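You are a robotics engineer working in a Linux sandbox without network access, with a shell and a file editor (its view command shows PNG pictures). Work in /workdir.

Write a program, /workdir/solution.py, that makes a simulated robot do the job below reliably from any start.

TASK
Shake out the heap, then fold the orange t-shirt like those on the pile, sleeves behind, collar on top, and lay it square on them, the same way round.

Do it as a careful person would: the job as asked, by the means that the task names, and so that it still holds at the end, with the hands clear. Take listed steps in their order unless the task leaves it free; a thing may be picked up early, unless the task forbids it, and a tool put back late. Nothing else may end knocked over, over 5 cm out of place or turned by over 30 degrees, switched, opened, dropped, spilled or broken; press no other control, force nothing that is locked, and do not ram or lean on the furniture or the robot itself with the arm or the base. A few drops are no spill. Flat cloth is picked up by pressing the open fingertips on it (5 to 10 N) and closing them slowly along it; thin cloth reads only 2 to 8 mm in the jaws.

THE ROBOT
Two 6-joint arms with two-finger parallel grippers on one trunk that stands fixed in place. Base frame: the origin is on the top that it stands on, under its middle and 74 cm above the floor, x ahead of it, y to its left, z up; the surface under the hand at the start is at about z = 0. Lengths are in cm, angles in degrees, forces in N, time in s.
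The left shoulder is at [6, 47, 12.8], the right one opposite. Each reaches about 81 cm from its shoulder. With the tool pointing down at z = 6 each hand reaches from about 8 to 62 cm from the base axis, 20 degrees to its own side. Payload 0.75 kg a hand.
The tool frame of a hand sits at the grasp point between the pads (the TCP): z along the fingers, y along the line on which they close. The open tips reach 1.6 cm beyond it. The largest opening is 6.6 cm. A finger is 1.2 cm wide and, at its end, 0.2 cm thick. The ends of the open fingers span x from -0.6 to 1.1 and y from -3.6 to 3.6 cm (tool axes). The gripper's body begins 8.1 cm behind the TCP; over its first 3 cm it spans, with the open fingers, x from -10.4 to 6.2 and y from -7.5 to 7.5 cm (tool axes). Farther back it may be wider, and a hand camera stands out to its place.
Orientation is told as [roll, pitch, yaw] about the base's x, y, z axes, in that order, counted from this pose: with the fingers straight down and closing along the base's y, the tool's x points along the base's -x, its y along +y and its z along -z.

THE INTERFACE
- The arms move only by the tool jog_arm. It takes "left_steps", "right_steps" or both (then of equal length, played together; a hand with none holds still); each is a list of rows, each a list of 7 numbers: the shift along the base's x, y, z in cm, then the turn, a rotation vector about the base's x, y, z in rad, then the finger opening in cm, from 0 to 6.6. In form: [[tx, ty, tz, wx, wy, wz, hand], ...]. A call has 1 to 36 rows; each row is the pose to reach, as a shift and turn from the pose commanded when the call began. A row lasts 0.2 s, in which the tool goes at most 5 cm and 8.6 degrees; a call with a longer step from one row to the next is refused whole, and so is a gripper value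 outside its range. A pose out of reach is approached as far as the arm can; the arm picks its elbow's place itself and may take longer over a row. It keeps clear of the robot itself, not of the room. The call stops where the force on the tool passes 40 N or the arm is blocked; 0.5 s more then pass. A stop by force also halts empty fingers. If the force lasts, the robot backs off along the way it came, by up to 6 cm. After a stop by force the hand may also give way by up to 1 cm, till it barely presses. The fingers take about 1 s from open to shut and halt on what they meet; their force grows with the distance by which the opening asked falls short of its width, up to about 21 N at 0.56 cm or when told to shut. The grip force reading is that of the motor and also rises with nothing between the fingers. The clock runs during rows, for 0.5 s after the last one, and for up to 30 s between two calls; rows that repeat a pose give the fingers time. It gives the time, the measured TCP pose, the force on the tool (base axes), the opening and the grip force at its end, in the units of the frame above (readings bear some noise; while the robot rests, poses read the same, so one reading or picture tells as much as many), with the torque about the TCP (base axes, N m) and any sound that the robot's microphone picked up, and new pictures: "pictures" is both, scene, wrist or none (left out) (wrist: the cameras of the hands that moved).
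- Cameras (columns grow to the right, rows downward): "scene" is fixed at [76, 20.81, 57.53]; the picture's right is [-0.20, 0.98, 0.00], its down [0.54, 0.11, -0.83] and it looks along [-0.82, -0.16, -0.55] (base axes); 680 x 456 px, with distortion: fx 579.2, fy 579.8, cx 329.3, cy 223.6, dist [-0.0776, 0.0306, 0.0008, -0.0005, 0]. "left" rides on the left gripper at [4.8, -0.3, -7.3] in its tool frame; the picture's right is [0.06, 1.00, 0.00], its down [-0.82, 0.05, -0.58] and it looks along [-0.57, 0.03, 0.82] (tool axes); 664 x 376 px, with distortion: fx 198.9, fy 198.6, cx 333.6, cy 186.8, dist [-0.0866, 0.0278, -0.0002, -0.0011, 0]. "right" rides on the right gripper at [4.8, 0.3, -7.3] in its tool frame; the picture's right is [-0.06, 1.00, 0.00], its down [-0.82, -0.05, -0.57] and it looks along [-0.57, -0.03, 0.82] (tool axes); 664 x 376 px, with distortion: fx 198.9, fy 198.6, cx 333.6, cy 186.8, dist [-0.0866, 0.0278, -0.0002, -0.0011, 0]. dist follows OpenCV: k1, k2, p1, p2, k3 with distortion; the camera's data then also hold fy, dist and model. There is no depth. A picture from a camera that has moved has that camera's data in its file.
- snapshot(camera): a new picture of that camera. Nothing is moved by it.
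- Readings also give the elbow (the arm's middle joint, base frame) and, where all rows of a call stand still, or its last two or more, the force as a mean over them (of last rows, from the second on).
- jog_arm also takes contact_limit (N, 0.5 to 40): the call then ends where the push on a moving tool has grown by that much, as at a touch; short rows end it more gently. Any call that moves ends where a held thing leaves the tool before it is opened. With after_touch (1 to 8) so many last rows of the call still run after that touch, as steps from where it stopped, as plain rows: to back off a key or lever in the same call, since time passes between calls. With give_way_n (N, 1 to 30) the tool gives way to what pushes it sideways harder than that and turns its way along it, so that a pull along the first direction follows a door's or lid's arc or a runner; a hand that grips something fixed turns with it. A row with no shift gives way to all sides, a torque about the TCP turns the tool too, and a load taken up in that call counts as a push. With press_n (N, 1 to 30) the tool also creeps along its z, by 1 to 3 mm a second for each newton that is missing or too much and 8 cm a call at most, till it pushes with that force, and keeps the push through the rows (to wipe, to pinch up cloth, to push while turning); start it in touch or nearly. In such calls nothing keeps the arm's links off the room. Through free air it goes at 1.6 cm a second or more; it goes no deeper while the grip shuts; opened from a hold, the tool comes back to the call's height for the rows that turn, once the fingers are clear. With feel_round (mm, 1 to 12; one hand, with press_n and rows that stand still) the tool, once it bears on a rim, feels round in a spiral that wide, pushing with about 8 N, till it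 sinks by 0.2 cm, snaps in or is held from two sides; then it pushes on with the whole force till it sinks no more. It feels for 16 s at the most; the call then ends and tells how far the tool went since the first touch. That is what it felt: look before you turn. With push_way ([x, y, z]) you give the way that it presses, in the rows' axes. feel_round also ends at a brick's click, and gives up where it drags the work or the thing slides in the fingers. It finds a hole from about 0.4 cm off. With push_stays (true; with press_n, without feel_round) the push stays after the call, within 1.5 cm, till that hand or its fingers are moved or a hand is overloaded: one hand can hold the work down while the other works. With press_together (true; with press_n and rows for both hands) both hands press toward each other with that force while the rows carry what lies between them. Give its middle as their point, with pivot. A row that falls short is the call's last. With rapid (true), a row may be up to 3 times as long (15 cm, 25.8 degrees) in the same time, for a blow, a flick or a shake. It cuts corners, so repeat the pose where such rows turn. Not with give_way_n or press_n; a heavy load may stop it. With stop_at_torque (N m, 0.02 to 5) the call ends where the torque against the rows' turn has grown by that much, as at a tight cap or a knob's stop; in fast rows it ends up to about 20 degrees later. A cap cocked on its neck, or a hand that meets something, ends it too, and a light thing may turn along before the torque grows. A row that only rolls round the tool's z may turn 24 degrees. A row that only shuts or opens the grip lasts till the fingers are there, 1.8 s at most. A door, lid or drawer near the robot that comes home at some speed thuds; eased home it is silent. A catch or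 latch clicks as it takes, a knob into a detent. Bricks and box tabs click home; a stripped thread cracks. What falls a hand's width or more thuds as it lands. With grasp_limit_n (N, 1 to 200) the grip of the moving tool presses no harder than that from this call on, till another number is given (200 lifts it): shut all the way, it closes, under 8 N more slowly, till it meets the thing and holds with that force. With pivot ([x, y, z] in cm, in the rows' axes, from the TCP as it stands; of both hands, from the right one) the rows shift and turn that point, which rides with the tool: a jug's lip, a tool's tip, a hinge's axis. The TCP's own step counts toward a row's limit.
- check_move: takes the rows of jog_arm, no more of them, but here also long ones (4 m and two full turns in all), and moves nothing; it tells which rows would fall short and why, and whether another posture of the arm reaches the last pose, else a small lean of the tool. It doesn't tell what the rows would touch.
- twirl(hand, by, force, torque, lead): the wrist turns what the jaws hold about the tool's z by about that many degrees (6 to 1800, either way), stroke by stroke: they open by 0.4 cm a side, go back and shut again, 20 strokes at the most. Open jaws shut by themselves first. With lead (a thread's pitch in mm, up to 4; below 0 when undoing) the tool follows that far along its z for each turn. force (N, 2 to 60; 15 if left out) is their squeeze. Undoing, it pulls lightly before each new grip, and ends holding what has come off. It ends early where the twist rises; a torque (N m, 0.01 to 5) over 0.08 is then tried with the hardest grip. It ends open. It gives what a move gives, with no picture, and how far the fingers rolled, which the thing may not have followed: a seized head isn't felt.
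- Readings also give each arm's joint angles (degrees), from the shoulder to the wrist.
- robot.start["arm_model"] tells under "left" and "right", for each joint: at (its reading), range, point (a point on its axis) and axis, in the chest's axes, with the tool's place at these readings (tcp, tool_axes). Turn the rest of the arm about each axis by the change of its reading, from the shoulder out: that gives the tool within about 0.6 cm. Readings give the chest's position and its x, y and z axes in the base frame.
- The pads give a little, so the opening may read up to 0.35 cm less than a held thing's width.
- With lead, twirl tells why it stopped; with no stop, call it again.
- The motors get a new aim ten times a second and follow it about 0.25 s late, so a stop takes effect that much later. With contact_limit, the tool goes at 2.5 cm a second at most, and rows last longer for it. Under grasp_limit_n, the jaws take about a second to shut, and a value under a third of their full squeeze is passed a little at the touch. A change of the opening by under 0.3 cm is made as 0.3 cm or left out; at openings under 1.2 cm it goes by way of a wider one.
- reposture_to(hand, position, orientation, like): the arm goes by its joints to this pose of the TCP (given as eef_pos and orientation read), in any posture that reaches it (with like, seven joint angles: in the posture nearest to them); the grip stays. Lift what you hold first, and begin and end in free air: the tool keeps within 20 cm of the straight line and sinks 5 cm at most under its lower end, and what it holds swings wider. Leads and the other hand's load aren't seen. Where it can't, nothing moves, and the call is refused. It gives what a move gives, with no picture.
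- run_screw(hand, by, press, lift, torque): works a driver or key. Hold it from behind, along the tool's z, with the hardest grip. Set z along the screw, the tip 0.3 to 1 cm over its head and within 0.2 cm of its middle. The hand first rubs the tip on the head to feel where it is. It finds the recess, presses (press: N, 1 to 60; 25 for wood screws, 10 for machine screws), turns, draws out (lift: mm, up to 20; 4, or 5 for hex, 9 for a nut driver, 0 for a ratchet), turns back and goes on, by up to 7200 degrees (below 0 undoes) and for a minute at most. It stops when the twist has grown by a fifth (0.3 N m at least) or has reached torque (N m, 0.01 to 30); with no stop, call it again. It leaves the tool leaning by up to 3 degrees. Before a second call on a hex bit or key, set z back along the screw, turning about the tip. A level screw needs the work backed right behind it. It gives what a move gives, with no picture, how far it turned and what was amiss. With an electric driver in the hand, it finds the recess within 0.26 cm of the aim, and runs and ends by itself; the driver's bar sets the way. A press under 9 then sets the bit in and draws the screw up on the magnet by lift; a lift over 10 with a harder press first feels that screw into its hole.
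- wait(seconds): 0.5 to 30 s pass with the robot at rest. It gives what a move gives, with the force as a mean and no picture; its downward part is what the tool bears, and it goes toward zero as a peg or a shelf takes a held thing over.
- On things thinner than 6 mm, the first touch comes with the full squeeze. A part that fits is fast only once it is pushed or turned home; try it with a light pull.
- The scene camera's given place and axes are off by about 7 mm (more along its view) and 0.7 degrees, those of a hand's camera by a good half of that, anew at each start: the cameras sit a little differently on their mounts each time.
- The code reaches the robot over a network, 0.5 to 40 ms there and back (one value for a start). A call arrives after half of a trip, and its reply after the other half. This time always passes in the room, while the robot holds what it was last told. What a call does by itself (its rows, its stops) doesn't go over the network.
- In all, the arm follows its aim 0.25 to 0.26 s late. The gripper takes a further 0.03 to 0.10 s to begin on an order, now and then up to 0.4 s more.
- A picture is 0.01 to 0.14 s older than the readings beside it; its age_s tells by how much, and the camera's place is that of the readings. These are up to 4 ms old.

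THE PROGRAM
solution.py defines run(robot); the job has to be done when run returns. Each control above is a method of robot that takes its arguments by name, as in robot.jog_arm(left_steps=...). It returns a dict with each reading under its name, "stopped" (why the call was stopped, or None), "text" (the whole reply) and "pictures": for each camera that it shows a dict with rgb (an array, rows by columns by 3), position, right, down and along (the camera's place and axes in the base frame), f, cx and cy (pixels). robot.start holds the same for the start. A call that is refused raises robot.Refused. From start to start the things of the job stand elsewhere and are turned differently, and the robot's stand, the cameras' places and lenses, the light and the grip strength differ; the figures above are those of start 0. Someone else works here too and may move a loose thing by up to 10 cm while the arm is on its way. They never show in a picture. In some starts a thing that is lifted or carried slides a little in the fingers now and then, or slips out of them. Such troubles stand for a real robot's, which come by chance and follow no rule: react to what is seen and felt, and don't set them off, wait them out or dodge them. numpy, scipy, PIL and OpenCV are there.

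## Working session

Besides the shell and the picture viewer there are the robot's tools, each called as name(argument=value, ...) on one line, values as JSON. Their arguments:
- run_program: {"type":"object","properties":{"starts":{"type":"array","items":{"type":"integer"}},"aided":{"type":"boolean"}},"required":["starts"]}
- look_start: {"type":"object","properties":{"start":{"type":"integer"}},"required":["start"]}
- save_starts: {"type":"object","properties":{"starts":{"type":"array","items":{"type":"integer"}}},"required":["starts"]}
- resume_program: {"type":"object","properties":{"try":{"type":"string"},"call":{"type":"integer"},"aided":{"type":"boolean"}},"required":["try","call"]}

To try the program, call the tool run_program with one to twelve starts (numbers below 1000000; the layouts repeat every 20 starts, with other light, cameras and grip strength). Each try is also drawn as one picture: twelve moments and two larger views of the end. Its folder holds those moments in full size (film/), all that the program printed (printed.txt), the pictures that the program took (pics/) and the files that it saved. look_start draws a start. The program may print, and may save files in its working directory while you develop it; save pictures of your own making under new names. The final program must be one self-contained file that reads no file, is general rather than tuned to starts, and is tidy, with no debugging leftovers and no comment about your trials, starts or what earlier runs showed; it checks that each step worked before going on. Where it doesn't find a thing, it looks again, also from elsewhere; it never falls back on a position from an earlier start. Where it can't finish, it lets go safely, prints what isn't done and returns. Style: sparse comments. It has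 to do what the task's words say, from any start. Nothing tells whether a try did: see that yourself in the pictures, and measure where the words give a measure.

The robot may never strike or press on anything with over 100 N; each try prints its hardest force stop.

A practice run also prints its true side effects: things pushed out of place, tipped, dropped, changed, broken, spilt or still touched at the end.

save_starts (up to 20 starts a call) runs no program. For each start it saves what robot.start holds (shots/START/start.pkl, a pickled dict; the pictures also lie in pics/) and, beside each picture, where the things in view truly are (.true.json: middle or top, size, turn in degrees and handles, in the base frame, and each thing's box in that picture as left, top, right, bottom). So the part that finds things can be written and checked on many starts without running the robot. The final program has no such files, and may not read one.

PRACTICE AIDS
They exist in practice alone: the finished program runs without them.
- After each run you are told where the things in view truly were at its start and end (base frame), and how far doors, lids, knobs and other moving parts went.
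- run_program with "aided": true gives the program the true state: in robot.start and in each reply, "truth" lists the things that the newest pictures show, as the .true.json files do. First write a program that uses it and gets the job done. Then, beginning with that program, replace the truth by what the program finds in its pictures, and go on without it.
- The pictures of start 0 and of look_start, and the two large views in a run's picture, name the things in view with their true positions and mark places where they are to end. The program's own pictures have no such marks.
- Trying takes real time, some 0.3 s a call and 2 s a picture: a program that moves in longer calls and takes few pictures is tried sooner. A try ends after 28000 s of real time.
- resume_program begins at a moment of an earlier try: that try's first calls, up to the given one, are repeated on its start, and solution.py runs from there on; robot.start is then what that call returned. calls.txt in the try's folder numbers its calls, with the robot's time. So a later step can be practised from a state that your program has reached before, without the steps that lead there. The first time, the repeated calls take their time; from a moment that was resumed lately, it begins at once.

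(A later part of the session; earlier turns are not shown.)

View /workdir/v/a.png

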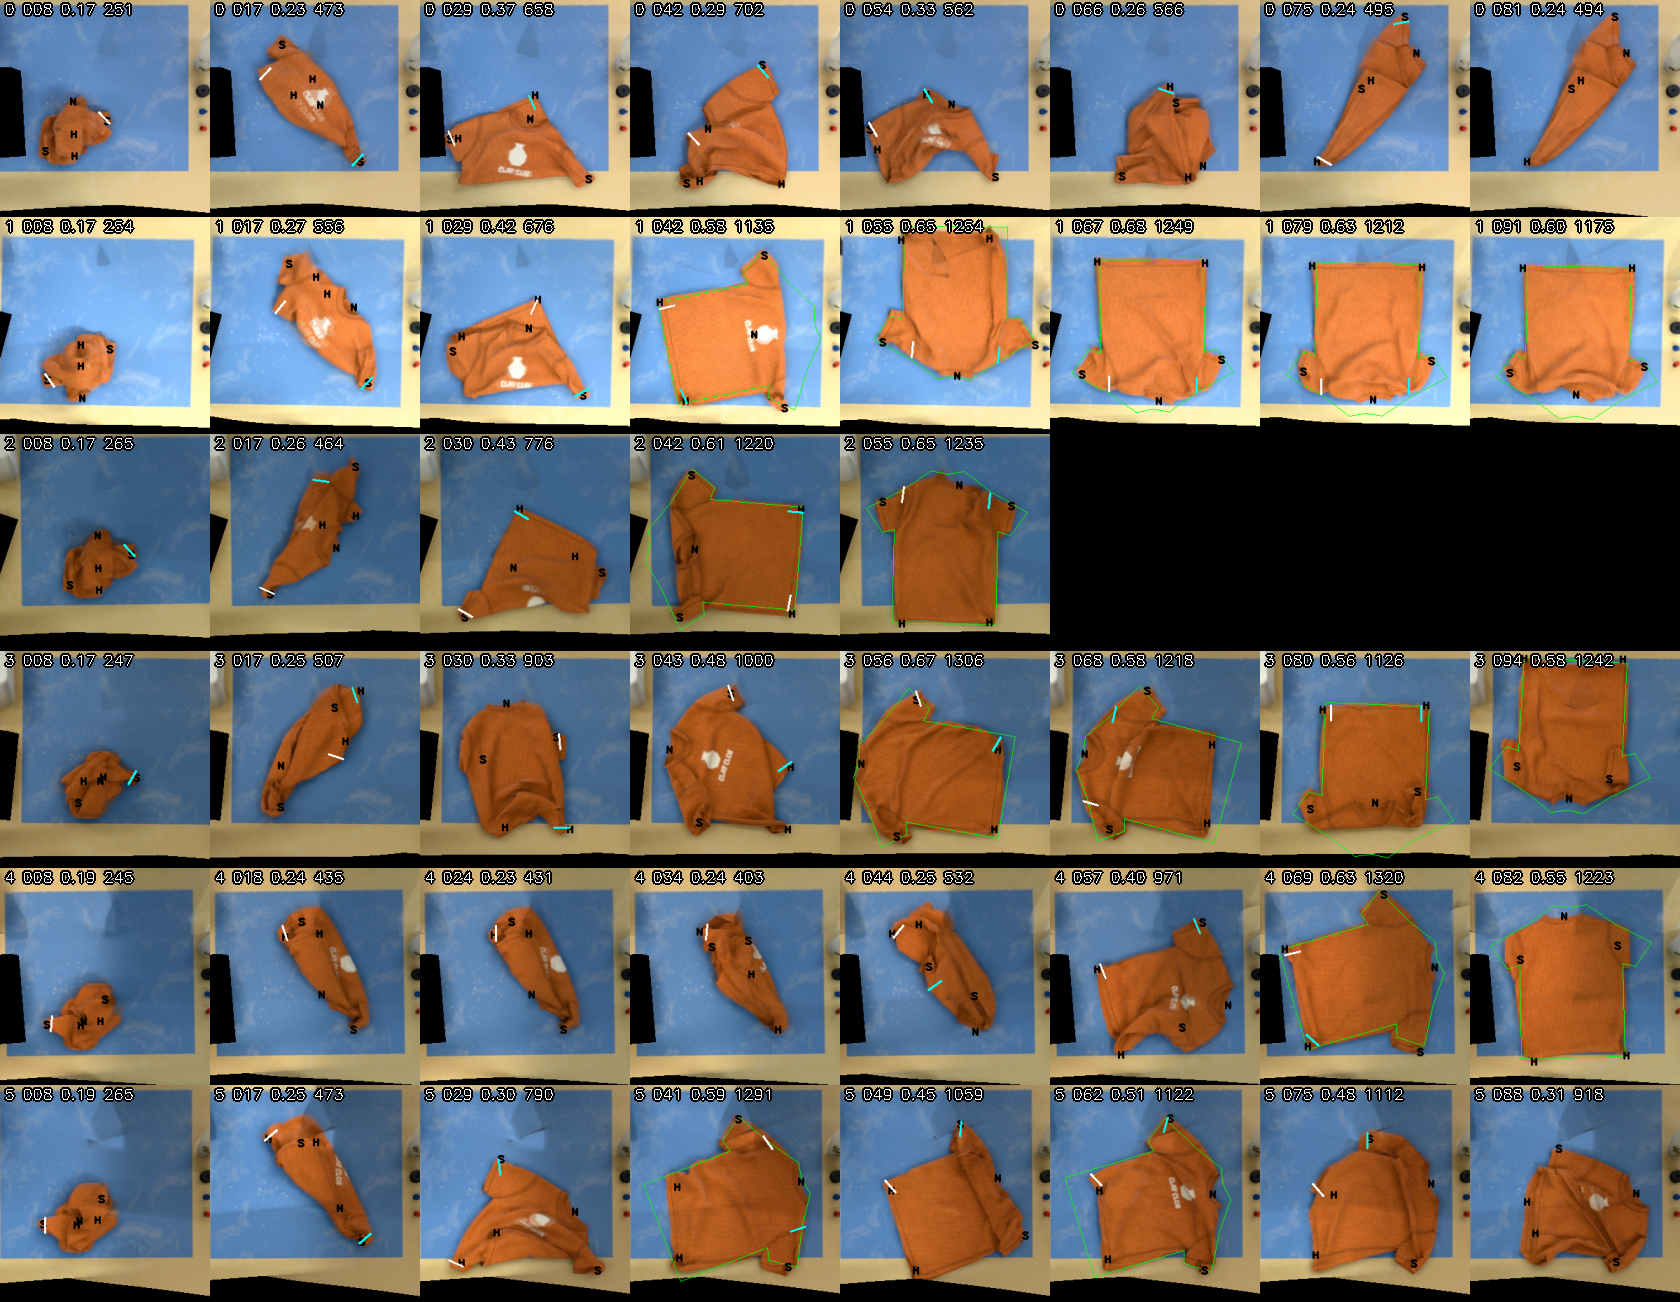

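```bash
cd /workdir && ls src tools dev && wc -l src/* && cat src/a_head.py src/b_arms.py
```

```text
dev:
com.py
e1.py
e10.py
e11.py
e12.py
e13.py
e14.py
e15.py
e2.py
e3.py
e4.py
e5.py
e6.py
e7.py
e8.py
e9.py
eyes.py
lib0.py
vis.py

src:
a_head.py
b_arms.py
c_eyes.py
d_shape.py
e_job.py
f_steps.py
y_dev.py
z1.py

tools:
build.sh
cal1.py
col.py
fake.py
fit1.py
grid.py
last.sh
mont.py
orth.py
seq.py
   63 src/a_head.py
  131 src/b_arms.py
  226 src/c_eyes.py
   55 src/d_shape.py
  143 src/e_job.py
   83 src/f_steps.py
   70 src/y_dev.py
   12 src/z1.py
  783 total
"""Shakes out the orange t-shirt, folds it and lays it on the pile of folded ones."""
import re
from collections import namedtuple

import cv2
import numpy as np
from scipy.spatial import cKDTree
from scipy.spatial.transform import Rotation

HANDS = ('left', 'right')
SIDE = {'left': 1, 'right': -1}
OTHER = {'left': 'right', 'right': 'left'}
UP = np.array([0.0, 0.0, 1.0])


class Trouble(Exception):
    """A step did not work; the job goes on from a new look."""


# ---------------------------------------------------------------- geometry

def unit(degrees):
    return np.array([np.cos(np.radians(degrees)), np.sin(np.radians(degrees))])


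def heading(d):
    return np.degrees(np.arctan2(d[1], d[0]))


def wrap(degrees, period=360):
    return (degrees + period / 2) % period - period / 2


def norm(v):
    return np.linalg.norm(v, axis=-1)


def at(xy, z):
    return np.array([xy[0], xy[1], z], float)


def place(pose, points):
    """From (along, across) of a pose (x, y, heading) to the base frame."""
    points = np.asarray(points, float)
    return pose[:2] + points[..., :1] * unit(pose[2]) + points[..., 1:] * unit(pose[2] + 90)


def within(pose, xy):
    d = np.asarray(xy, float) - pose[:2]
    return np.stack([d @ unit(pose[2]), d @ unit(pose[2] + 90)], -1)


def rectangle(pose, length, width):
    return place(pose, np.array([[-1, -1], [1, -1], [1, 1], [-1, 1]]) * [length / 2, width / 2])


def resample(polygon, gap):
    p = np.r_[polygon, polygon[:1]]
    s = np.r_[0, np.cumsum(norm(np.diff(p, axis=0)))]
    t = np.arange(0, s[-1], gap)
    return np.c_[np.interp(t, s, p[:, 0]), np.interp(t, s, p[:, 1])]


# ---------------------------------------------------------------- arms

SHOULDER = {h: np.array([6, 47 * SIDE[h], 12.8]) for h in HANDS}
UPPER_ARM, FOREARM, WRIST = 30.59, 30.0, 19.97
FINGERS_DOWN = np.diag([-1.0, 1.0, -1.0])
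GRIPPER_BODY = np.array([[x, y, z] for x, y in ((-10.4, -3.5), (-10.4, 3.5), (6.2, -3.5), (6.2, 3.5),
                                                (-3, -7.5), (-3, 7.5), (3, -7.5), (3, 7.5)) for z in (-8.1, -12)])
TILTS = Rotation.from_rotvec([[0, 0, 0]] + [[*(np.radians(m) * unit(a)), 0] for m in range(2, 102, 2)
                                            for a in range(0, 360, 15)]).as_matrix()
Way = namedtuple('Way', 'position rotation opening rows', defaults=(None, None, None, 1))


def tool(yaw, lean=0):
    """Jaws level and across the direction yaw, the fingers leaning forward along it."""
    return Rotation.from_euler('ZY', [yaw, -lean], degrees=True).as_matrix() @ FINGERS_DOWN


def azimuth(hand, p):
    return heading(np.asarray(p)[:2] - SHOULDER[hand][:2])


def can_take(hand, p, R, margin=0.0, partner=None):
    """Which of the rotations R the arm can take at p, keeping to its side of a partner hand."""
    w = p - WRIST * R[:, :, 2] - SHOULDER[hand]
    reach, swing = norm(w), np.arctan2(w[:, 1], w[:, 0])
    bend = np.arccos(np.clip((reach ** 2 - UPPER_ARM ** 2 - FOREARM ** 2) / (2 * UPPER_ARM * FOREARM), -1, 1))
    rise = np.arctan2(norm(w[:, :2]), w[:, 2]) - np.arctan2(FOREARM * np.sin(bend), UPPER_ARM + FOREARM * np.cos(bend))
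    along = np.c_[np.sin(rise + bend) * np.cos(swing), np.sin(rise + bend) * np.sin(swing), np.cos(rise + bend)]
    across = np.c_[-np.sin(swing), np.cos(swing), 0 * swing]
    M = np.stack([np.cross(across, along), across, along], 1) @ R
    twist, pitch, roll = np.degrees([np.arctan2(M[:, 1, 2], M[:, 0, 2]), np.arccos(np.clip(M[:, 2, 2], -1, 1)),
                                     np.arctan2(M[:, 2, 1], -M[:, 2, 0])])
    good = (reach < 59.5 - 0.8 * margin) & (np.degrees(swing) * SIDE[hand] > margin - 75)
    good &= (np.degrees(rise) < 77) & (np.degrees(bend) < 158) & (np.abs(twist) < 100)
    good &= (pitch > 13) & (pitch < 120 - 2 * margin) & (np.abs(roll) < 165 - 10 * margin)
    if partner is not None:
        gap = (partner - p) * [1, 1, 0]
        good &= (gap @ R @ GRIPPER_BODY.T).max(1) < norm(gap) * (norm(gap) / 2 - 0.5 - 0.5 * margin)
    return good


def nearest_rotation(hand, p, R, partner=None):
    if can_take(hand, p, R[None], partner=partner)[0]:
        return R
    tilted = R @ TILTS
    good = can_take(hand, p, tilted, partner=partner)
    return tilted[good.argmax()]


def turn_between(A, B):
    return Rotation.from_matrix(B @ A.T).as_rotvec()


def blend(a, b, share):
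    turn = Rotation.from_rotvec(turn_between(a.rotation, b.rotation) * share).as_matrix()
    return Way(a.position + (b.position - a.position) * share, turn @ a.rotation,
               a.opening + (b.opening - a.opening) * share)


def subdivide(stages, step, turn):
    """Rows of at most this step and turn through stages that each hold a Way for every moving hand."""
    rows = stages[:1]
    for a, b in zip(stages, stages[1:]):
        n = max(max(norm(b[h].position - a[h].position) / step, b[h].rows,
                    np.degrees(norm(turn_between(a[h].rotation, b[h].rotation))) / turn) for h in b)
        n = int(np.ceil(n - 1e-6))
        rows += [{h: blend(a[h], b[h], i / n) for h in b} for i in range(1, n + 1)]
    return rows


class Arms:
    def __init__(self, robot):
        self.robot, self.reading = robot, robot.start
        self.opening = {h: min(6.6, self.width(h)) if self.width(h) > 2.4 else 0.0 for h in HANDS}

    def position(self, hand):
        return np.array(self.reading[hand + '_eef_pos'], float)

    def rotation(self, hand):
        return Rotation.from_euler('xyz', self.reading[hand + '_orientation'], degrees=True).as_matrix() @ FINGERS_DOWN

    def width(self, hand):
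        return self.reading[hand + '_gripper_width']

    def now(self, hands):
        return {h: Way(self.position(h), self.rotation(h), self.opening[h]) for h in hands}

    def plan(self, ways, step, turn):
        stages = [self.now(ways)]
        for k in range(max(map(len, ways.values()))):
            stage = {}
            for h, way in ways.items():
                goal = way[k] if k < len(way) else Way()
                stage[h] = Way(*(old if new is None else new for old, new in zip(stages[-1][h], goal)))
                stage[h] = stage[h]._replace(position=np.array(stage[h].position, float))
            stages.append(stage)
        rows = subdivide(stages, step, turn - 0.4)
        for row in rows[1:]:
            for h, w in row.items():
                partner = row[OTHER[h]].position if len(row) == 2 else None
                if norm(w.position - stages[0][h].position) > 0.01:
                    row[h] = w._replace(rotation=nearest_rotation(h, w.position, w.rotation, partner))
        return subdivide(rows, step, turn)[1:]

    def move(self, ways, step=4.5, retries=2, **options):
        """Takes each hand through its list of Ways, leaning the tools where the reach asks for it."""
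        rows = self.plan(ways, step, 25 if options.get('rapid') else 8.4)
        start = self.now(ways)
        while rows:
            part, rows = rows[:36], rows[36:]
            steps = {h + '_steps': [[*map(float, r[h].position - start[h].position),
                                     *map(float, turn_between(start[h].rotation, r[h].rotation)),
                                     float(np.clip(r[h].opening, 0, 6.6))] for r in part] for h in ways}
            self.reading = self.robot.jog_arm(**steps, **options)
            start = part[-1]
            self.opening.update({h: start[h].opening for h in ways})
            if self.reading['stopped']:
                raise Trouble(self.reading['stopped'])
            short = re.search(r'out of reach.*?row (\d+)', self.reading['text'])
            if short:
                rest = part[int(short.group(1)):] + rows
                if rest and retries:
                    return self.move({h: [r[h] for r in rest[len(rest) > 1:]] for h in ways}, step, retries - 1, **options)
                if rest:
                    raise Trouble('a pose is out of reach')
        return self.reading

    def shift(self, shifts, **options):
        return self.move({h: [Way(self.position(h) + d)] for h, d in shifts.items()}, **options)
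```

```bash
cd /workdir && cat src/c_eyes.py src/d_shape.py
```

```text
# ---------------------------------------------------------------- cameras

def square(n):
    return np.ones((n, n), np.uint8)


def grow(mask, kernel):
    return cv2.dilate(mask.astype(np.uint8), kernel) > 0


def shrink(mask, kernel):
    return cv2.erode(mask.astype(np.uint8), kernel) > 0


def large_parts(mask, least):
    _, labels, stats, _ = cv2.connectedComponentsWithStats(mask.astype(np.uint8))
    return (stats[:, cv2.CC_STAT_AREA] > least)[labels] & mask


class View:
    """A picture with its colour classes and a camera pose that can be corrected."""

    def __init__(self, picture):
        self.rgb = np.ascontiguousarray(picture['rgb'])
        axes = np.array([picture['right'], picture['down'], picture['along']], float).T
        self.told = np.array(picture['position'], float), Rotation.from_matrix(axes).as_matrix()
        self.correct(np.zeros(6))
        self.K = np.array([[picture['f'], 0, picture['cx']], [0, picture.get('fy', picture['f']), picture['cy']], [0, 0, 1.0]])
        self.dist = np.array(picture.get('dist', [0] * 5), float)
        colour = cv2.GaussianBlur(self.rgb.astype(np.float32), (0, 0), 0.7)
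        hue, sat, val = cv2.split(cv2.cvtColor(colour, cv2.COLOR_RGB2HSV))
        dark = (val < 40) | ((val < 75) & (sat < 0.35))
        blue = (hue > 198) & (hue < 232) & (sat > 0.22) & ~dark
        table = (hue > 33) & (hue < 62) & (sat > 0.2) & (sat < 0.62) & (val > 70)
        self.orange = (hue > 10) & (hue < 31.5) & (sat > 0.52) & ~dark
        self.white = (sat < 0.3) & (val > 130) & ((hue < 100) | (sat < 0.12))
        grey = dark | ((sat < 0.4) & (val < 125) & ~blue & ~table)
        self.clear = ~grow(large_parts(grow(shrink(grey, square(3)), square(3)), 1500), square(9))
        blueness = (colour[..., 2] + 2) / (colour[..., 0] + colour[..., 2] + 4)
        self.rim = self.mat_rim(large_parts(blue, 400), table, self.orange | dark, blueness)

    def correct(self, error):
        self.p = self.told[0] + error[3:]
        self.R = Rotation.from_rotvec(error[:3]).as_matrix() @ self.told[1]

    def mat_rim(self, mat, table, other, tone):
        """Rays, in the camera's axes, to the border between the mat and the table."""
        near = grow(mat, square(11))
        if (near & table).sum() < 50:
            return np.zeros((0, 3))
        level = (np.median(tone[mat]) + np.median(tone[near & table])) / 2
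        inner = (tone > level) & near
        edge = inner & ~shrink(inner, square(3)) & ~grow(other, square(7))
        edge &= grow(shrink(mat, square(3)), square(7)) & grow(shrink(table, square(3)), square(7))
        v, u = np.nonzero(edge)
        if len(u) < 20:
            return np.zeros((0, 3))
        pick = np.linspace(0, len(u) - 1, min(len(u), 300)).astype(int)
        u, v = u[pick], v[pick]
        slope = np.stack([g[v, u] for g in np.gradient(tone)[::-1]], 1)
        offset = slope * ((level - tone[v, u]) / (norm(slope) ** 2 + 1e-6))[:, None]
        pixels = np.c_[u, v] + np.clip(offset, -1.5, 1.5)
        xy = cv2.undistortPointsIter(pixels.reshape(-1, 1, 2), self.K, self.dist, None, None, (3, 30, 1e-6))
        rays = np.c_[xy.reshape(-1, 2), np.ones(len(u))]
        return rays / norm(rays)[:, None]

    def project(self, points):
        q = (points - self.p) @ self.R
        depth = np.maximum(q[..., 2], 1e-3)
        x, y = q[..., 0] / depth, q[..., 1] / depth
        r2 = np.minimum(x * x + y * y, 25)
        k1, k2, p1, p2, k3 = self.dist
        radial = 1 + r2 * (k1 + r2 * (k2 + r2 * k3))
        u = self.K[0, 0] * (x * radial + 2 * p1 * x * y + p2 * (r2 + 2 * x * x)) + self.K[0, 2]
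        v = self.K[1, 1] * (y * radial + p1 * (r2 + 2 * y * y) + 2 * p2 * x * y) + self.K[1, 2]
        return np.clip(u, -1e4, 1e4).astype(np.float32), np.clip(v, -1e4, 1e4).astype(np.float32)


def rim_error(view, mat):
    """Angle from each rim ray to the nearest side of the mat (x, y, heading, length, width)."""
    corners = np.c_[rectangle(mat, *mat[3:]), np.zeros(4)] - view.p
    normals = np.cross(np.roll(corners, -1, 0), corners)
    return (view.rim @ view.R.T @ (normals / norm(normals)[:, None]).T).min(1)


def calibrate(views, mat=None):
    """Corrects the cameras' poses by the mat's rim; a mat that isn't given is found as well."""
    known = mat is not None
    if not known:
        rim = []
        for view in views:
            rays = view.rim @ view.R.T
            rays = rays[rays[:, 2] < -0.4]
            rim.append((view.p - rays * (view.p[2] / rays[:, 2:]))[:, :2])
        rim = np.concatenate(rim)
        if len(rim) < 200:
            raise Trouble('the mat is not in view')
        low, high = np.percentile(rim, [4, 96], 0)
        mat = np.r_[(low + high) / 2, 0, high - low]
    prior = np.r_[np.full(5, 1e10 if known else 1e-2), np.tile(np.repeat([np.radians(2.5), 0.5], 3), len(views)) ** -2.0]
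    first = np.r_[mat, np.zeros(6 * len(views))]
    x = first.copy()

    def error(view, y):
        view.correct(y[5:])
        return rim_error(view, y[:5])

    for scale in [0.06] * 4 + [0.02] * 4 + [0.006] * 3 + [0.002] * 3:
        H, g = np.diag(prior), prior * (x - first)
        for i, view in enumerate(views):
            k = np.r_[0:5, 5 + 6 * i:11 + 6 * i]
            r = error(view, x[k])
            J = np.array([error(view, x[k] + d) - r for d in np.eye(11) * 1e-5]).T * 1e5
            weight = 0.2 / min(scale, 0.006) ** 2 / (1 + (r / scale) ** 2) ** 2
            H[np.ix_(k, k)] += J.T @ (J * weight[:, None])
            g[k] += J.T @ (weight * r)
        x -= np.linalg.solve(H, g)
    for view, found in zip(views, x[5:].reshape(-1, 6)):
        view.correct(found)
    return x[:5]


# ---------------------------------------------------------------- the table from above

CELL = 0.2
GX, GY = np.meshgrid(np.arange(72, -2, -CELL), np.arange(62, -44, -CELL), indexing='ij')
Pile = namedtuple('Pile', 'pose length width height')


def to_xy(cells):
    return np.array([GX[0, 0], GY[0, 0]]) - np.asarray(cells, float)[..., ::-1] * CELL


def to_cells(xy):
    return ((np.array([GX[0, 0], GY[0, 0]]) - xy) / CELL)[..., ::-1]


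def disc(radius):
    n = 2 * round(radius / CELL) + 1
    return cv2.getStructuringElement(cv2.MORPH_ELLIPSE, (n, n))


def filled(polygon):
    mask = np.zeros(GX.shape, np.uint8)
    cv2.fillPoly(mask, [np.round(to_cells(polygon) * 8).astype(np.int32)], 1, shift=3)
    return mask > 0


def area(mask):
    return mask.sum() * CELL ** 2


def points(mask):
    return np.c_[GX[mask], GY[mask]]


def outline(mask, gap=0.5):
    """Counter-clockwise points round the largest part of a mask."""
    contour = max(cv2.findContours(mask.astype(np.uint8), cv2.RETR_EXTERNAL, cv2.CHAIN_APPROX_NONE)[0], key=len)
    xy = to_xy(contour[:, 0])
    return resample(np.mean([np.roll(xy, k, 0) for k in range(-2, 3)], 0), gap)


def warp(view, z):
    layers = np.dstack([view.orange, view.white, view.clear]).astype(np.float32)
    return cv2.remap(layers, *view.project(np.dstack([GX, GY, np.full_like(GX, z)])), cv2.INTER_LINEAR)


def hidden_by(view, pile, z):
    foot = rectangle(pile.pose, pile.length + 2.5, pile.width + 3)
    top = view.p[:2] + (foot - view.p[:2]) * (view.p[2] - z) / (view.p[2] - pile.height)
    return filled(cv2.convexHull(np.r_[foot, top].astype(np.float32))[:, 0])


def from_above(views, z, pile=None):
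    """The orange things on the plane z, largest first, and the white print, from the steepest views."""
    total, shares = np.zeros(GX.shape), np.zeros(GX.shape + (2,))
    for view in views:
        layers = warp(view, z)
        seen = layers[..., 2] > 0.99
        if pile:
            seen &= ~hidden_by(view, pile, z)
        height = view.p[2] - z
        steep = height ** 2 / (height ** 2 + (GX - view.p[0]) ** 2 + (GY - view.p[1]) ** 2)
        inside = cv2.distanceTransform(seen.astype(np.uint8), cv2.DIST_L2, 3)
        weight = np.minimum(inside / 10, 1) * steep ** 6 / height ** 2
        total += weight
        shares += layers[..., :2] * weight[..., None]
    orange, white = np.moveaxis(shares, 2, 0) / np.maximum(total, 1e-15)
    cloth = grow(shrink(orange > 0.5, disc(0.3)), disc(0.3))
    cloth |= (orange + white > 0.5) & shrink(grow(cloth, disc(4)), disc(4))
    cloth = shrink(grow(cloth, disc(0.3)), disc(0.3))
    contours = cv2.findContours(cloth.astype(np.uint8), cv2.RETR_EXTERNAL, cv2.CHAIN_APPROX_NONE)[0]
    things = [filled(to_xy(c[:, 0])) for c in contours if cv2.contourArea(c) * CELL ** 2 > 60]
    return sorted(things, key=area, reverse=True), white > 0.4


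def pile_in(views, height, near=None):
    """The pile: the orange rectangle with a print on it. The print lies away from the collar."""
    things, white = from_above(views, height)
    found = []
    for thing in things:
        centre, sides, angle = cv2.minAreaRect(outline(thing).astype(np.float32))
        mark = white & shrink(thing, disc(0.6))
        fill = area(thing) / (sides[0] * sides[1])
        if area(mark) > 8 and fill > 0.8 and (near is None or norm(centre - near.pose[:2]) < 16):
            angle += 90 * (sides[1] > sides[0])
            angle += 180 * ((points(mark).mean(0) - centre) @ unit(angle) > 0)
            found.append((fill, Pile(np.r_[centre, wrap(angle)], max(sides), min(sides), height)))
    if not found:
        raise Trouble('the pile is not in view')
    return max(found, key=lambda f: f[0])[1]


def print_height(views, pile):
    """The height at which two views see the pile's print at the same place."""
    top = filled(rectangle(pile.pose, pile.length - 3, pile.width - 5))
    marks = [(warp(view, pile.height)[..., 1] > 0.4) & top for view in views]
    if min(map(area, marks)) < 8:
        return pile.height
    spots = [points(mark).mean(0) for mark in marks]
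    slopes = [(view.p[:2] - spot) / (view.p[2] - pile.height) for view, spot in zip(views, spots)]
    d = slopes[0] - slopes[1]
    return pile.height + np.clip((spots[1] - spots[0]) @ d / (d @ d), -3, 3)


# ---------------------------------------------------------------- the shirt's shape

# Neck, collar, shoulder, cuff (two corners), armpit and hem, as (toward the collar, across).
HALF_PATTERN = np.array([[21, 0], [21.8, 4.7], [16.3, 12.5], [10.5, 23], [3.8, 18.3], [4.8, 14.8], [-21.8, 14.8]])
PATTERN = np.r_[HALF_PATTERN, HALF_PATTERN[:0:-1] * [1, -1]]


def match_pattern(mask):
    """The pose in which the flat shirt's outline best fits round the mask, and how well (1: wholly)."""
    coarse = cv2.resize(mask.astype(np.float32), None, fx=0.25, fy=0.25, interpolation=cv2.INTER_AREA)
    cell, r = 4 * CELL, 40
    best = (-np.inf, None)
    for angle in range(0, 360, 4):
        shape = np.zeros((2 * r + 1, 2 * r + 1), np.uint8)
        corners = r - place(np.array([0, 0, angle]), PATTERN)[:, ::-1] / cell
        cv2.fillPoly(shape, [np.round(corners * 8).astype(np.int32)], 255, cv2.LINE_AA, 3)
        shape = shape.astype(np.float32) / 255
        soft = cv2.GaussianBlur(shape, (0, 0), 1.5)
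        edges = -cv2.Laplacian(soft, cv2.CV_32F)
        kernel = edges / (edges * shape).sum() + np.minimum(2 * soft, 1) * cell ** 2 / 500
        scores = cv2.filter2D(coarse, -1, kernel, borderType=cv2.BORDER_CONSTANT) - area(mask) / 500
        _, score, _, where = cv2.minMaxLoc(scores)
        if score > best[0]:
            best = score, np.r_[to_xy(np.array(where) * 4 + 1.5), angle]
    score, pose = best
    model = resample(PATTERN, 0.25)
    normals = (np.roll(model, -1, 0) - np.roll(model, 1, 0))[:, ::-1] * [1, -1]
    normals /= norm(normals)[:, None]
    tree, seen = cKDTree(model), outline(mask, 1.0)
    for _ in range(6):
        q = within(pose, seen)
        distance, i = tree.query(q)
        n, weight = normals[i], 1 / (1 + (distance / 1.5) ** 2) ** 2
        J = np.c_[n, q[:, 0] * n[:, 1] - q[:, 1] * n[:, 0]]
        e = np.linalg.solve(J.T @ (J * weight[:, None]) + np.diag([0.5, 0.5, 50]), J.T @ (weight * ((q - model[i]) * n).sum(1)))
        pose = np.r_[place(pose, e[:2]), wrap(pose[2] + np.degrees(e[2]))]
    return pose, score


Tip = namedtuple('Tip', 'point inward angle')


def tips(mask):
    """The corners of a mask's outline, and plain points of its edges between them."""
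    o = outline(mask)
    before, after = np.roll(o, 8, 0) - o, np.roll(o, -8, 0) - o
    angle = (heading(before.T) - heading(after.T)) % 360
    found, free = [], angle < 200
    for i in np.argsort(angle):
        if free[i]:
            found.append(Tip(o[i], unit(heading(after[i]) + angle[i] / 2), angle[i]))
            free[(i + np.arange(-9, 10)) % len(o)] = False
    return found
```

```bash
cd /workdir && cat src/e_job.py src/f_steps.py src/y_dev.py src/z1.py
```

```text
# ---------------------------------------------------------------- the job

STANCE_ANGLES = np.array([(yaw, lean) for yaw in range(-180, 180, 6) for lean in (-24, -12, 0, 8, 16, 24, 30, 36, 42)])
STANCES = np.array([tool(*angles) for angles in STANCE_ANGLES])
Touch = namedtuple('Touch', 'point rotation cost')
Sight = namedtuple('Sight', 'mask print pose score')


class Hands:
    """Looking at the table and handling cloth on it."""

    def __init__(self, robot):
        self.arms = Arms(robot)
        self.mat = self.pile = None
        self.lane = 0.0

    def look(self, spots):
        ways = {h: [Way(spot, tool(0), 6.6)] for h, spot in spots.items()}
        return [View(p) for p in self.arms.move(ways, pictures='wrist')['pictures'].values()]

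    def look_over_mat(self):
        stops = sorted([(19, 30), (40, 26)], key=lambda stop: abs(stop[0] - self.arms.position('left')[0]))
        return [view for x, z in stops for view in self.look({h: (x, self.lane + 14 * SIDE[h], z) for h in HANDS})]

    def survey(self):
        views = self.look_over_mat()
        calibrate(views, self.mat)
        things, white = from_above(views, 0.6, self.pile)
        mat = filled(rectangle(self.mat, *self.mat[3:]))
        things = [thing for thing in things if area(thing & mat) > 30]
        if not things:
            raise Trouble('the shirt is not in view')
        return Sight(things[0], white & shrink(things[0], disc(1)), *match_pattern(things[0]))

    def parked(self, hand):
        return [Way(at(self.arms.position(hand), max(self.arms.position(hand)[2], 16))),
                Way((28, self.lane + 36 * SIDE[hand], 28), tool(-20 * SIDE[hand]))]

    def stance(self, hand, xy, yaw, partner=None, period=360, strict=1.0):
        """The best way to set a hand's tips on the cloth at xy, facing about yaw; None if there is none."""
        tips = at(xy, 0.3)
        partner = None if partner is None else at(partner, 0)
        good = can_take(hand, tips + UP, STANCES, 1, partner) & can_take(hand, tips + 7 * UP, STANCES, 0.3, partner)
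        body = tips + (GRIPPER_BODY - [0, 0, 1.6]) @ STANCES.transpose(0, 2, 1)
        across = within(self.mat, body[..., :2])[..., 1]
        beside = ((across < -self.mat[4] / 2 - 0.5) & (body[..., 2] < 9.5)) | ((across > self.mat[4] / 2 - 6) & (body[..., 2] < 6.5))
        good &= ~beside.any(1)
        cost = strict * np.abs(wrap(STANCE_ANGLES[:, 0] - yaw, period)) + 0.6 * np.abs(STANCE_ANGLES[:, 1])
        cost += 0.1 * np.abs(wrap(STANCE_ANGLES[:, 0] - azimuth(hand, xy)))
        best = np.where(good, cost, np.inf).argmin()
        return Touch(np.array(xy, float), STANCES[best], cost[best]) if good[best] else None

    def facing(self, p, q, strict=1.0):
        """Touches for both hands at two points, facing each other; None if they can't be had."""
        options = []
        for left, right in ((p, q), (q, p)):
            if left[1] > right[1] - 3:
                pair = {'left': self.stance('left', left, heading(right - left), right, strict=strict),
                        'right': self.stance('right', right, heading(left - right), left, strict=strict)}
                if all(pair.values()):
                    options.append(pair)
        return min(options, key=lambda pair: sum(t.cost for t in pair.values()), default=None)

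    def set_down(self, touches, opening, height=0.6):
        ways = {}
        for h, t in touches.items():
            above = at(t.point, height) - 1.6 * t.rotation[:, 2]
            ways[h] = [Way(at(self.arms.position(h), max(self.arms.position(h)[2], 10))),
                       Way(above + 9 * UP, t.rotation, opening), Way(above)]
        for h in set(HANDS) - set(touches):
            ways[h] = self.parked(h)
        self.arms.move(ways)

    def pinch(self, touches, opening=4.5, height=0.6):
        self.set_down(touches, opening, height)
        self.arms.move({h: [Way(rows=2), Way(opening=0, rows=5), Way()] for h in touches}, press_n=5, grasp_limit_n=6)
        self.arms.shift({h: 4 * UP for h in touches}, step=1.5)
        self.check_grip(touches)

    def check_grip(self, hands):
        if min(map(self.arms.width, hands)) < 0.07:
            raise Trouble('the jaws are empty')

    def let_go(self, wipes):
        """Opens the jaws, wipes the cloth off them the given way and rises."""
        ways = {}
        for h, wipe in wipes.items():
            p = self.arms.position(h)
            ways[h] = [Way(opening=3), Way(p + at(wipe, 0.5), rows=2), Way(p + at(wipe, 12))]
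        self.arms.move(ways)

    def shake(self, hands):
        ways = {h: [Way(self.arms.position(h) - depth * UP) for depth in (10, 10, 0, 0) * 2] for h in hands}
        self.arms.move(ways, step=14, rapid=True)

    def abreast(self, half, stops, **options):
        """Both hands, this far to either side of the lane, go through stops of (x, z, lean)."""
        self.arms.move({h: [Way((x, self.lane + half * SIDE[h], z), tool(-84 * SIDE[h], lean)) for x, z, lean in stops]
                        for h in HANDS}, **options)

    def span(self):
        return norm(self.arms.position('left') - self.arms.position('right'))

    def stretch(self):
        """Draws the hands apart till the cloth between them is taut."""
        for turn in range(8):
            hand, before = HANDS[turn % 2], self.span()
            self.arms.move({hand: [Way(rows=8)]}, press_n=2, push_way=[0, SIDE[hand], 0])
            if self.span() < before + 1.8 or self.span() > 46:
                break

    def shake_out(self, hand, touch):
        """Lifts the shirt by one point, shakes it and draws it out along the mat's diagonal."""
        self.pinch({hand: touch})
        side = SIDE[hand]
        top, far, near = (36, self.lane + 14 * side, 53), (54, self.lane + 14 * side, 49), (22, self.lane - 12 * side, 3.5)
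        self.arms.move({hand: [Way(self.arms.position(hand) + 10 * UP), Way(top, tool(azimuth(hand, top), 55))]})
        self.shake([hand])
        self.check_grip([hand])
        self.arms.move({hand: [Way(far), Way(rows=2), Way(near, tool(azimuth(hand, near), 25))]})
        self.let_go({hand: np.zeros(2)})
        return np.array([near[:2], near[:2]])

    def spread(self, touches, start, end):
        """Lifts the shirt by two points, shakes it taut and lays it down from x = start to x = end."""
        self.pinch(touches)
        half = self.span() / 2 - 0.3
        self.arms.shift({h: 8 * UP for h in HANDS})
        self.abreast(half, [(36, 47, 40)])
        self.check_grip(HANDS)
        self.stretch()
        half = self.span() / 2 - 0.3
        self.abreast(half, [(36, 47, 40)])
        self.shake(HANDS)
        self.check_grip(HANDS)
        way = np.sign(end - start)
        top = abs(end - start)
        self.abreast(half, [(start, top, 40)] * 3 + [(end - 4 * way, 4.5, 16), (end, 2.4, 16)])
        held = np.array([self.arms.position(h)[:2] for h in HANDS])
        self.let_go({h: np.array([2.5 * way, 0.8 * SIDE[h]]) for h in HANDS})
        return held


def distance_to_segment(xy, ends):
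    d = ends[1] - ends[0]
    share = np.clip((xy - ends[0]) @ d / (d @ d + 1e-9), 0, 1)
    return norm(xy - ends[0] - share[..., None] * d)


class Job(Hands):
    def find_places(self):
        views = self.look_over_mat() + self.look({'left': (36, 34, 34)}) + self.look({'left': (22, 34, 34)})
        self.mat = calibrate(views)
        self.pile = pile_in(views, 4.0)
        self.find_pile()
        edge = rectangle(self.pile.pose, self.pile.length, self.pile.width)[:, 1].min()
        self.lane = np.clip(min(0, edge - 24.5), self.mat[1] - 3.5, self.mat[1] + 3.5)

    def find_pile(self):
        x, y = self.pile.pose[:2]
        views = self.look({'left': (x - 7, y, 37)}) + self.look({'left': (x - 7, y - 16, 30)})
        calibrate(views, self.mat)
        self.pile = pile_in(views[:1], print_height(views, self.pile), self.pile)

    def take_tip(self, sight, held):
        """Shakes the shirt out by the sharpest tip that lies far from where it was last held."""
        far = lambda tip: 0 if held is None else distance_to_segment(tip.point, held)
        for tip in sorted(tips(sight.mask), key=lambda tip: tip.angle - 4 * far(tip)):
            xy = tip.point + 1.8 * tip.inward
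            options = [(self.stance(h, xy, heading(tip.inward), period=180, strict=0.3), h) for h in HANDS]
            options = [option for option in options if option[0]]
            if options:
                touch, hand = min(options, key=lambda option: option[0].cost + norm(xy - SHOULDER[option[1]][:2]))
                return self.shake_out(hand, touch)
        raise Trouble('the shirt is out of reach')

    def free_pair(self, sight, held):
        """Two tips that hung free and have the shirt to one side of them."""
        found, cloth = tips(sight.mask), points(sight.mask)[::20]
        free = np.array([distance_to_segment(tip.point, held) for tip in found])
        worth = free / free.max() + np.clip([(170 - tip.angle) / 80 for tip in found], 0, 1)
        pairs = []
        for i, a in enumerate(found):
            for j, b in enumerate(found[:i]):
                length = norm(a.point - b.point)
                if 19 < length < 50:
                    share = np.mean((cloth - a.point) @ unit(heading(b.point - a.point) + 90) > 0)
                    pairs.append((worth[i] + worth[j] + length / 40 - 4 * min(share, 1 - share), a, b))
        for _, a, b in sorted(pairs, key=lambda pair: -pair[0]):
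            touches = self.facing(a.point + 1.8 * a.inward, b.point + 1.8 * b.inward, strict=0.5)
            if touches:
                return touches

    def known_pair(self, sight, rim, inward):
        """Touches at a point of the pattern's rim and at its mirror image, if the cloth reaches out to both."""
        seen, spots = outline(sight.mask), []
        for mirror in ([1, 1], [1, -1]):
            wanted = place(sight.pose, np.multiply(rim, mirror))
            nearest = seen[norm(seen - wanted).argmin()]
            if norm(nearest - wanted) > 2.5:
                return None
            spots.append(nearest + place(sight.pose, np.multiply(inward, mirror)) - sight.pose[:2])
        return self.facing(*spots)

    def lay_face_down(self, sight, touches, length):
        left, right = touches['left'].point, touches['right'].point
        lies_beyond = (sight.pose[:2] - right) @ unit(heading(left - right) - 90) > 0
        if lies_beyond == (area(sight.print) < 6):
            return self.spread(touches, 60, 57 - length)
        end = min(length + 20, self.mat[0] + self.mat[3] / 2 - 1)
        return self.spread(touches, max(15, end - length - 3), end)

    def open_step(self, sight, held, steps):
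        if sight.score > 0.5:
            for rim, inward, length in (((16, 13), (-1.6, -0.4), 38), ((-21.8, 14.8), (1.5, -1.6), 42)):
                touches = self.known_pair(sight, rim, inward)
                if touches:
                    return self.lay_face_down(sight, touches, length)
        rim = outline(sight.mask, 1)
        if held is not None and norm(rim[:, None] - rim).max() > 38:
            touches = self.free_pair(sight, held)
            if touches:
                return self.spread(touches, 60, 17)
        return self.take_tip(sight, held)


# ================================================================ development only
import time, pickle
_log = open('log.txt', 'a')
def log(*a): print(*a, file=_log, flush=True)
np.set_printoptions(precision=1, suppress=True)

class Proxy:
    def __init__(s, robot):
        s.r, s.start, s.Refused, s.calls, s.t0, s.tr = robot, robot.start, robot.Refused, 0, time.time(), {}
        s.note(robot.start)
    def note(s, res):
        for t in res.get('truth') or []:
            s.tr[t['name'] + (str(round(t['centre'][2])) if 'folded' in t['name'] else '')] = t
    def jog_arm(s, **kw):
        import sys
        f = sys._getframe(2)
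        while f.f_code.co_name in ('move', 'shift', 'abreast'): f = f.f_back
        res = s.r.jog_arm(**kw); s.calls += 1; s.note(res)
        hs = [h for h in HANDS if h + '_steps' in kw]
        log('#%d [%s] t=%.1f r=%.0f n=%d' % (s.calls, f.f_code.co_name, res['t'], time.time() - s.t0, len(kw[hs[0] + '_steps'])), ' | '.join('%s %s %s F%s w%s' % (h[0], np.array(res[h + '_eef_pos']), np.round(res[h + '_orientation']).astype(int), np.round(res[h + '_ft_force']).astype(int), res[h + '_gripper_width']) for h in hs))
        for l in res['text'].split('\n'):
            if not l.startswith(('t:', 'left_', 'right_', 'chest', 'left joints allow', 'right joints allow', 'stops so far')): log('      >', l)
        return res
    def snap(s, tag='', cam='scene'):
        res = s.r.snapshot(camera=cam); s.calls += 1; s.note(res)
        cv2.imwrite('s%03d_%s.png' % (s.calls, tag), res['pictures'][cam]['rgb'][..., ::-1])
    def shirt(s):
        return s.tr.get('orange t-shirt')

def mosaic(views, z, pile=None):
    total = np.zeros(GX.shape); acc = np.zeros(GX.shape + (3,))
    for v in views:
        im = cv2.remap(np.dstack([v.rgb, v.clear]).astype(np.float32), *v.project(np.dstack([GX, GY, np.full_like(GX, z)])), cv2.INTER_LINEAR)
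        seen = im[..., 3] > .99
        if pile: seen &= ~hidden_by(v, pile, z)
        h = v.p[2] - z; steep = h * h / (h * h + (GX - v.p[0]) ** 2 + (GY - v.p[1]) ** 2)
        w = np.minimum(cv2.distanceTransform(seen.astype(np.uint8), cv2.DIST_L2, 3) / 10, 1) * steep ** 6 / h ** 2
        total += w; acc += im[..., :3] * w[..., None]
    return np.clip(acc / np.maximum(total, 1e-15)[..., None], 0, 255).astype(np.uint8)[..., ::-1].copy()

_from_above = from_above
LAST = {}
def from_above(views, z, pile=None):
    LAST.update(views=views, z=z, pile=pile)
    return _from_above(views, z, pile)

class Dev(Job):
    def __init__(s, robot):
        s.px = Proxy(robot); super().__init__(s.px); s.name = None; s.marks = []
    def dump(s):
        if s.name: pickle.dump(s.data, open(s.name + '.pkl', 'wb'))
    def survey(s, *a, **k):
        sight = super().survey(*a, **k); t = s.px.shirt()
        s.name = 'o%03d' % s.px.calls
        cv2.imwrite(s.name + '.png', mosaic(LAST['views'], LAST['z'], LAST['pile']))
        s.data = dict(mask=sight.mask, print=sight.print, pose=sight.pose, score=sight.score, truth=t, mat=s.mat, pile=tuple(s.pile), lane=s.lane, marks=[])
        s.dump()
        log('SURVEY', s.name, 'area %.0f print %.0f score %.2f' % (area(sight.mask), area(sight.print), sight.score), sight.pose, t and t['lies_open'])
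        return sight
    def set_down(s, touches, *a, **k):
        if s.name:
            s.data['marks'] += [(h, t.point, t.rotation[:2, 1]) for h, t in touches.items()]; s.dump()
        return super().set_down(touches, *a, **k)
    def find_pile(s, *a, **k):
        r = super().find_pile(*a, **k)
        t = max([t for t in s.px.tr.values() if 'folded' in t['name']], key=lambda t: t['centre'][2], default=None)
        log('PILE', s.pile.pose, np.array(s.pile[1:]), 'true', t and (t['centre'], t['yaw'] + 90))
        cv2.imwrite('q%03d.png' % s.px.calls, mosaic(LAST['views'], LAST['z']))
        return r

def run(robot):
    job = Dev(robot)
    job.find_places(); log('MAT', job.mat, job.lane)
    held = None
    for step in range(7):
        sight = job.survey()
        try:
            held = job.open_step(sight, held, step)
        except Trouble as e:
            log('TROUBLE', e)
            job.let_go({h: np.zeros(2) for h in HANDS if job.arms.opening[h] < 1} or {'left': np.zeros(2)})
    job.survey()
```

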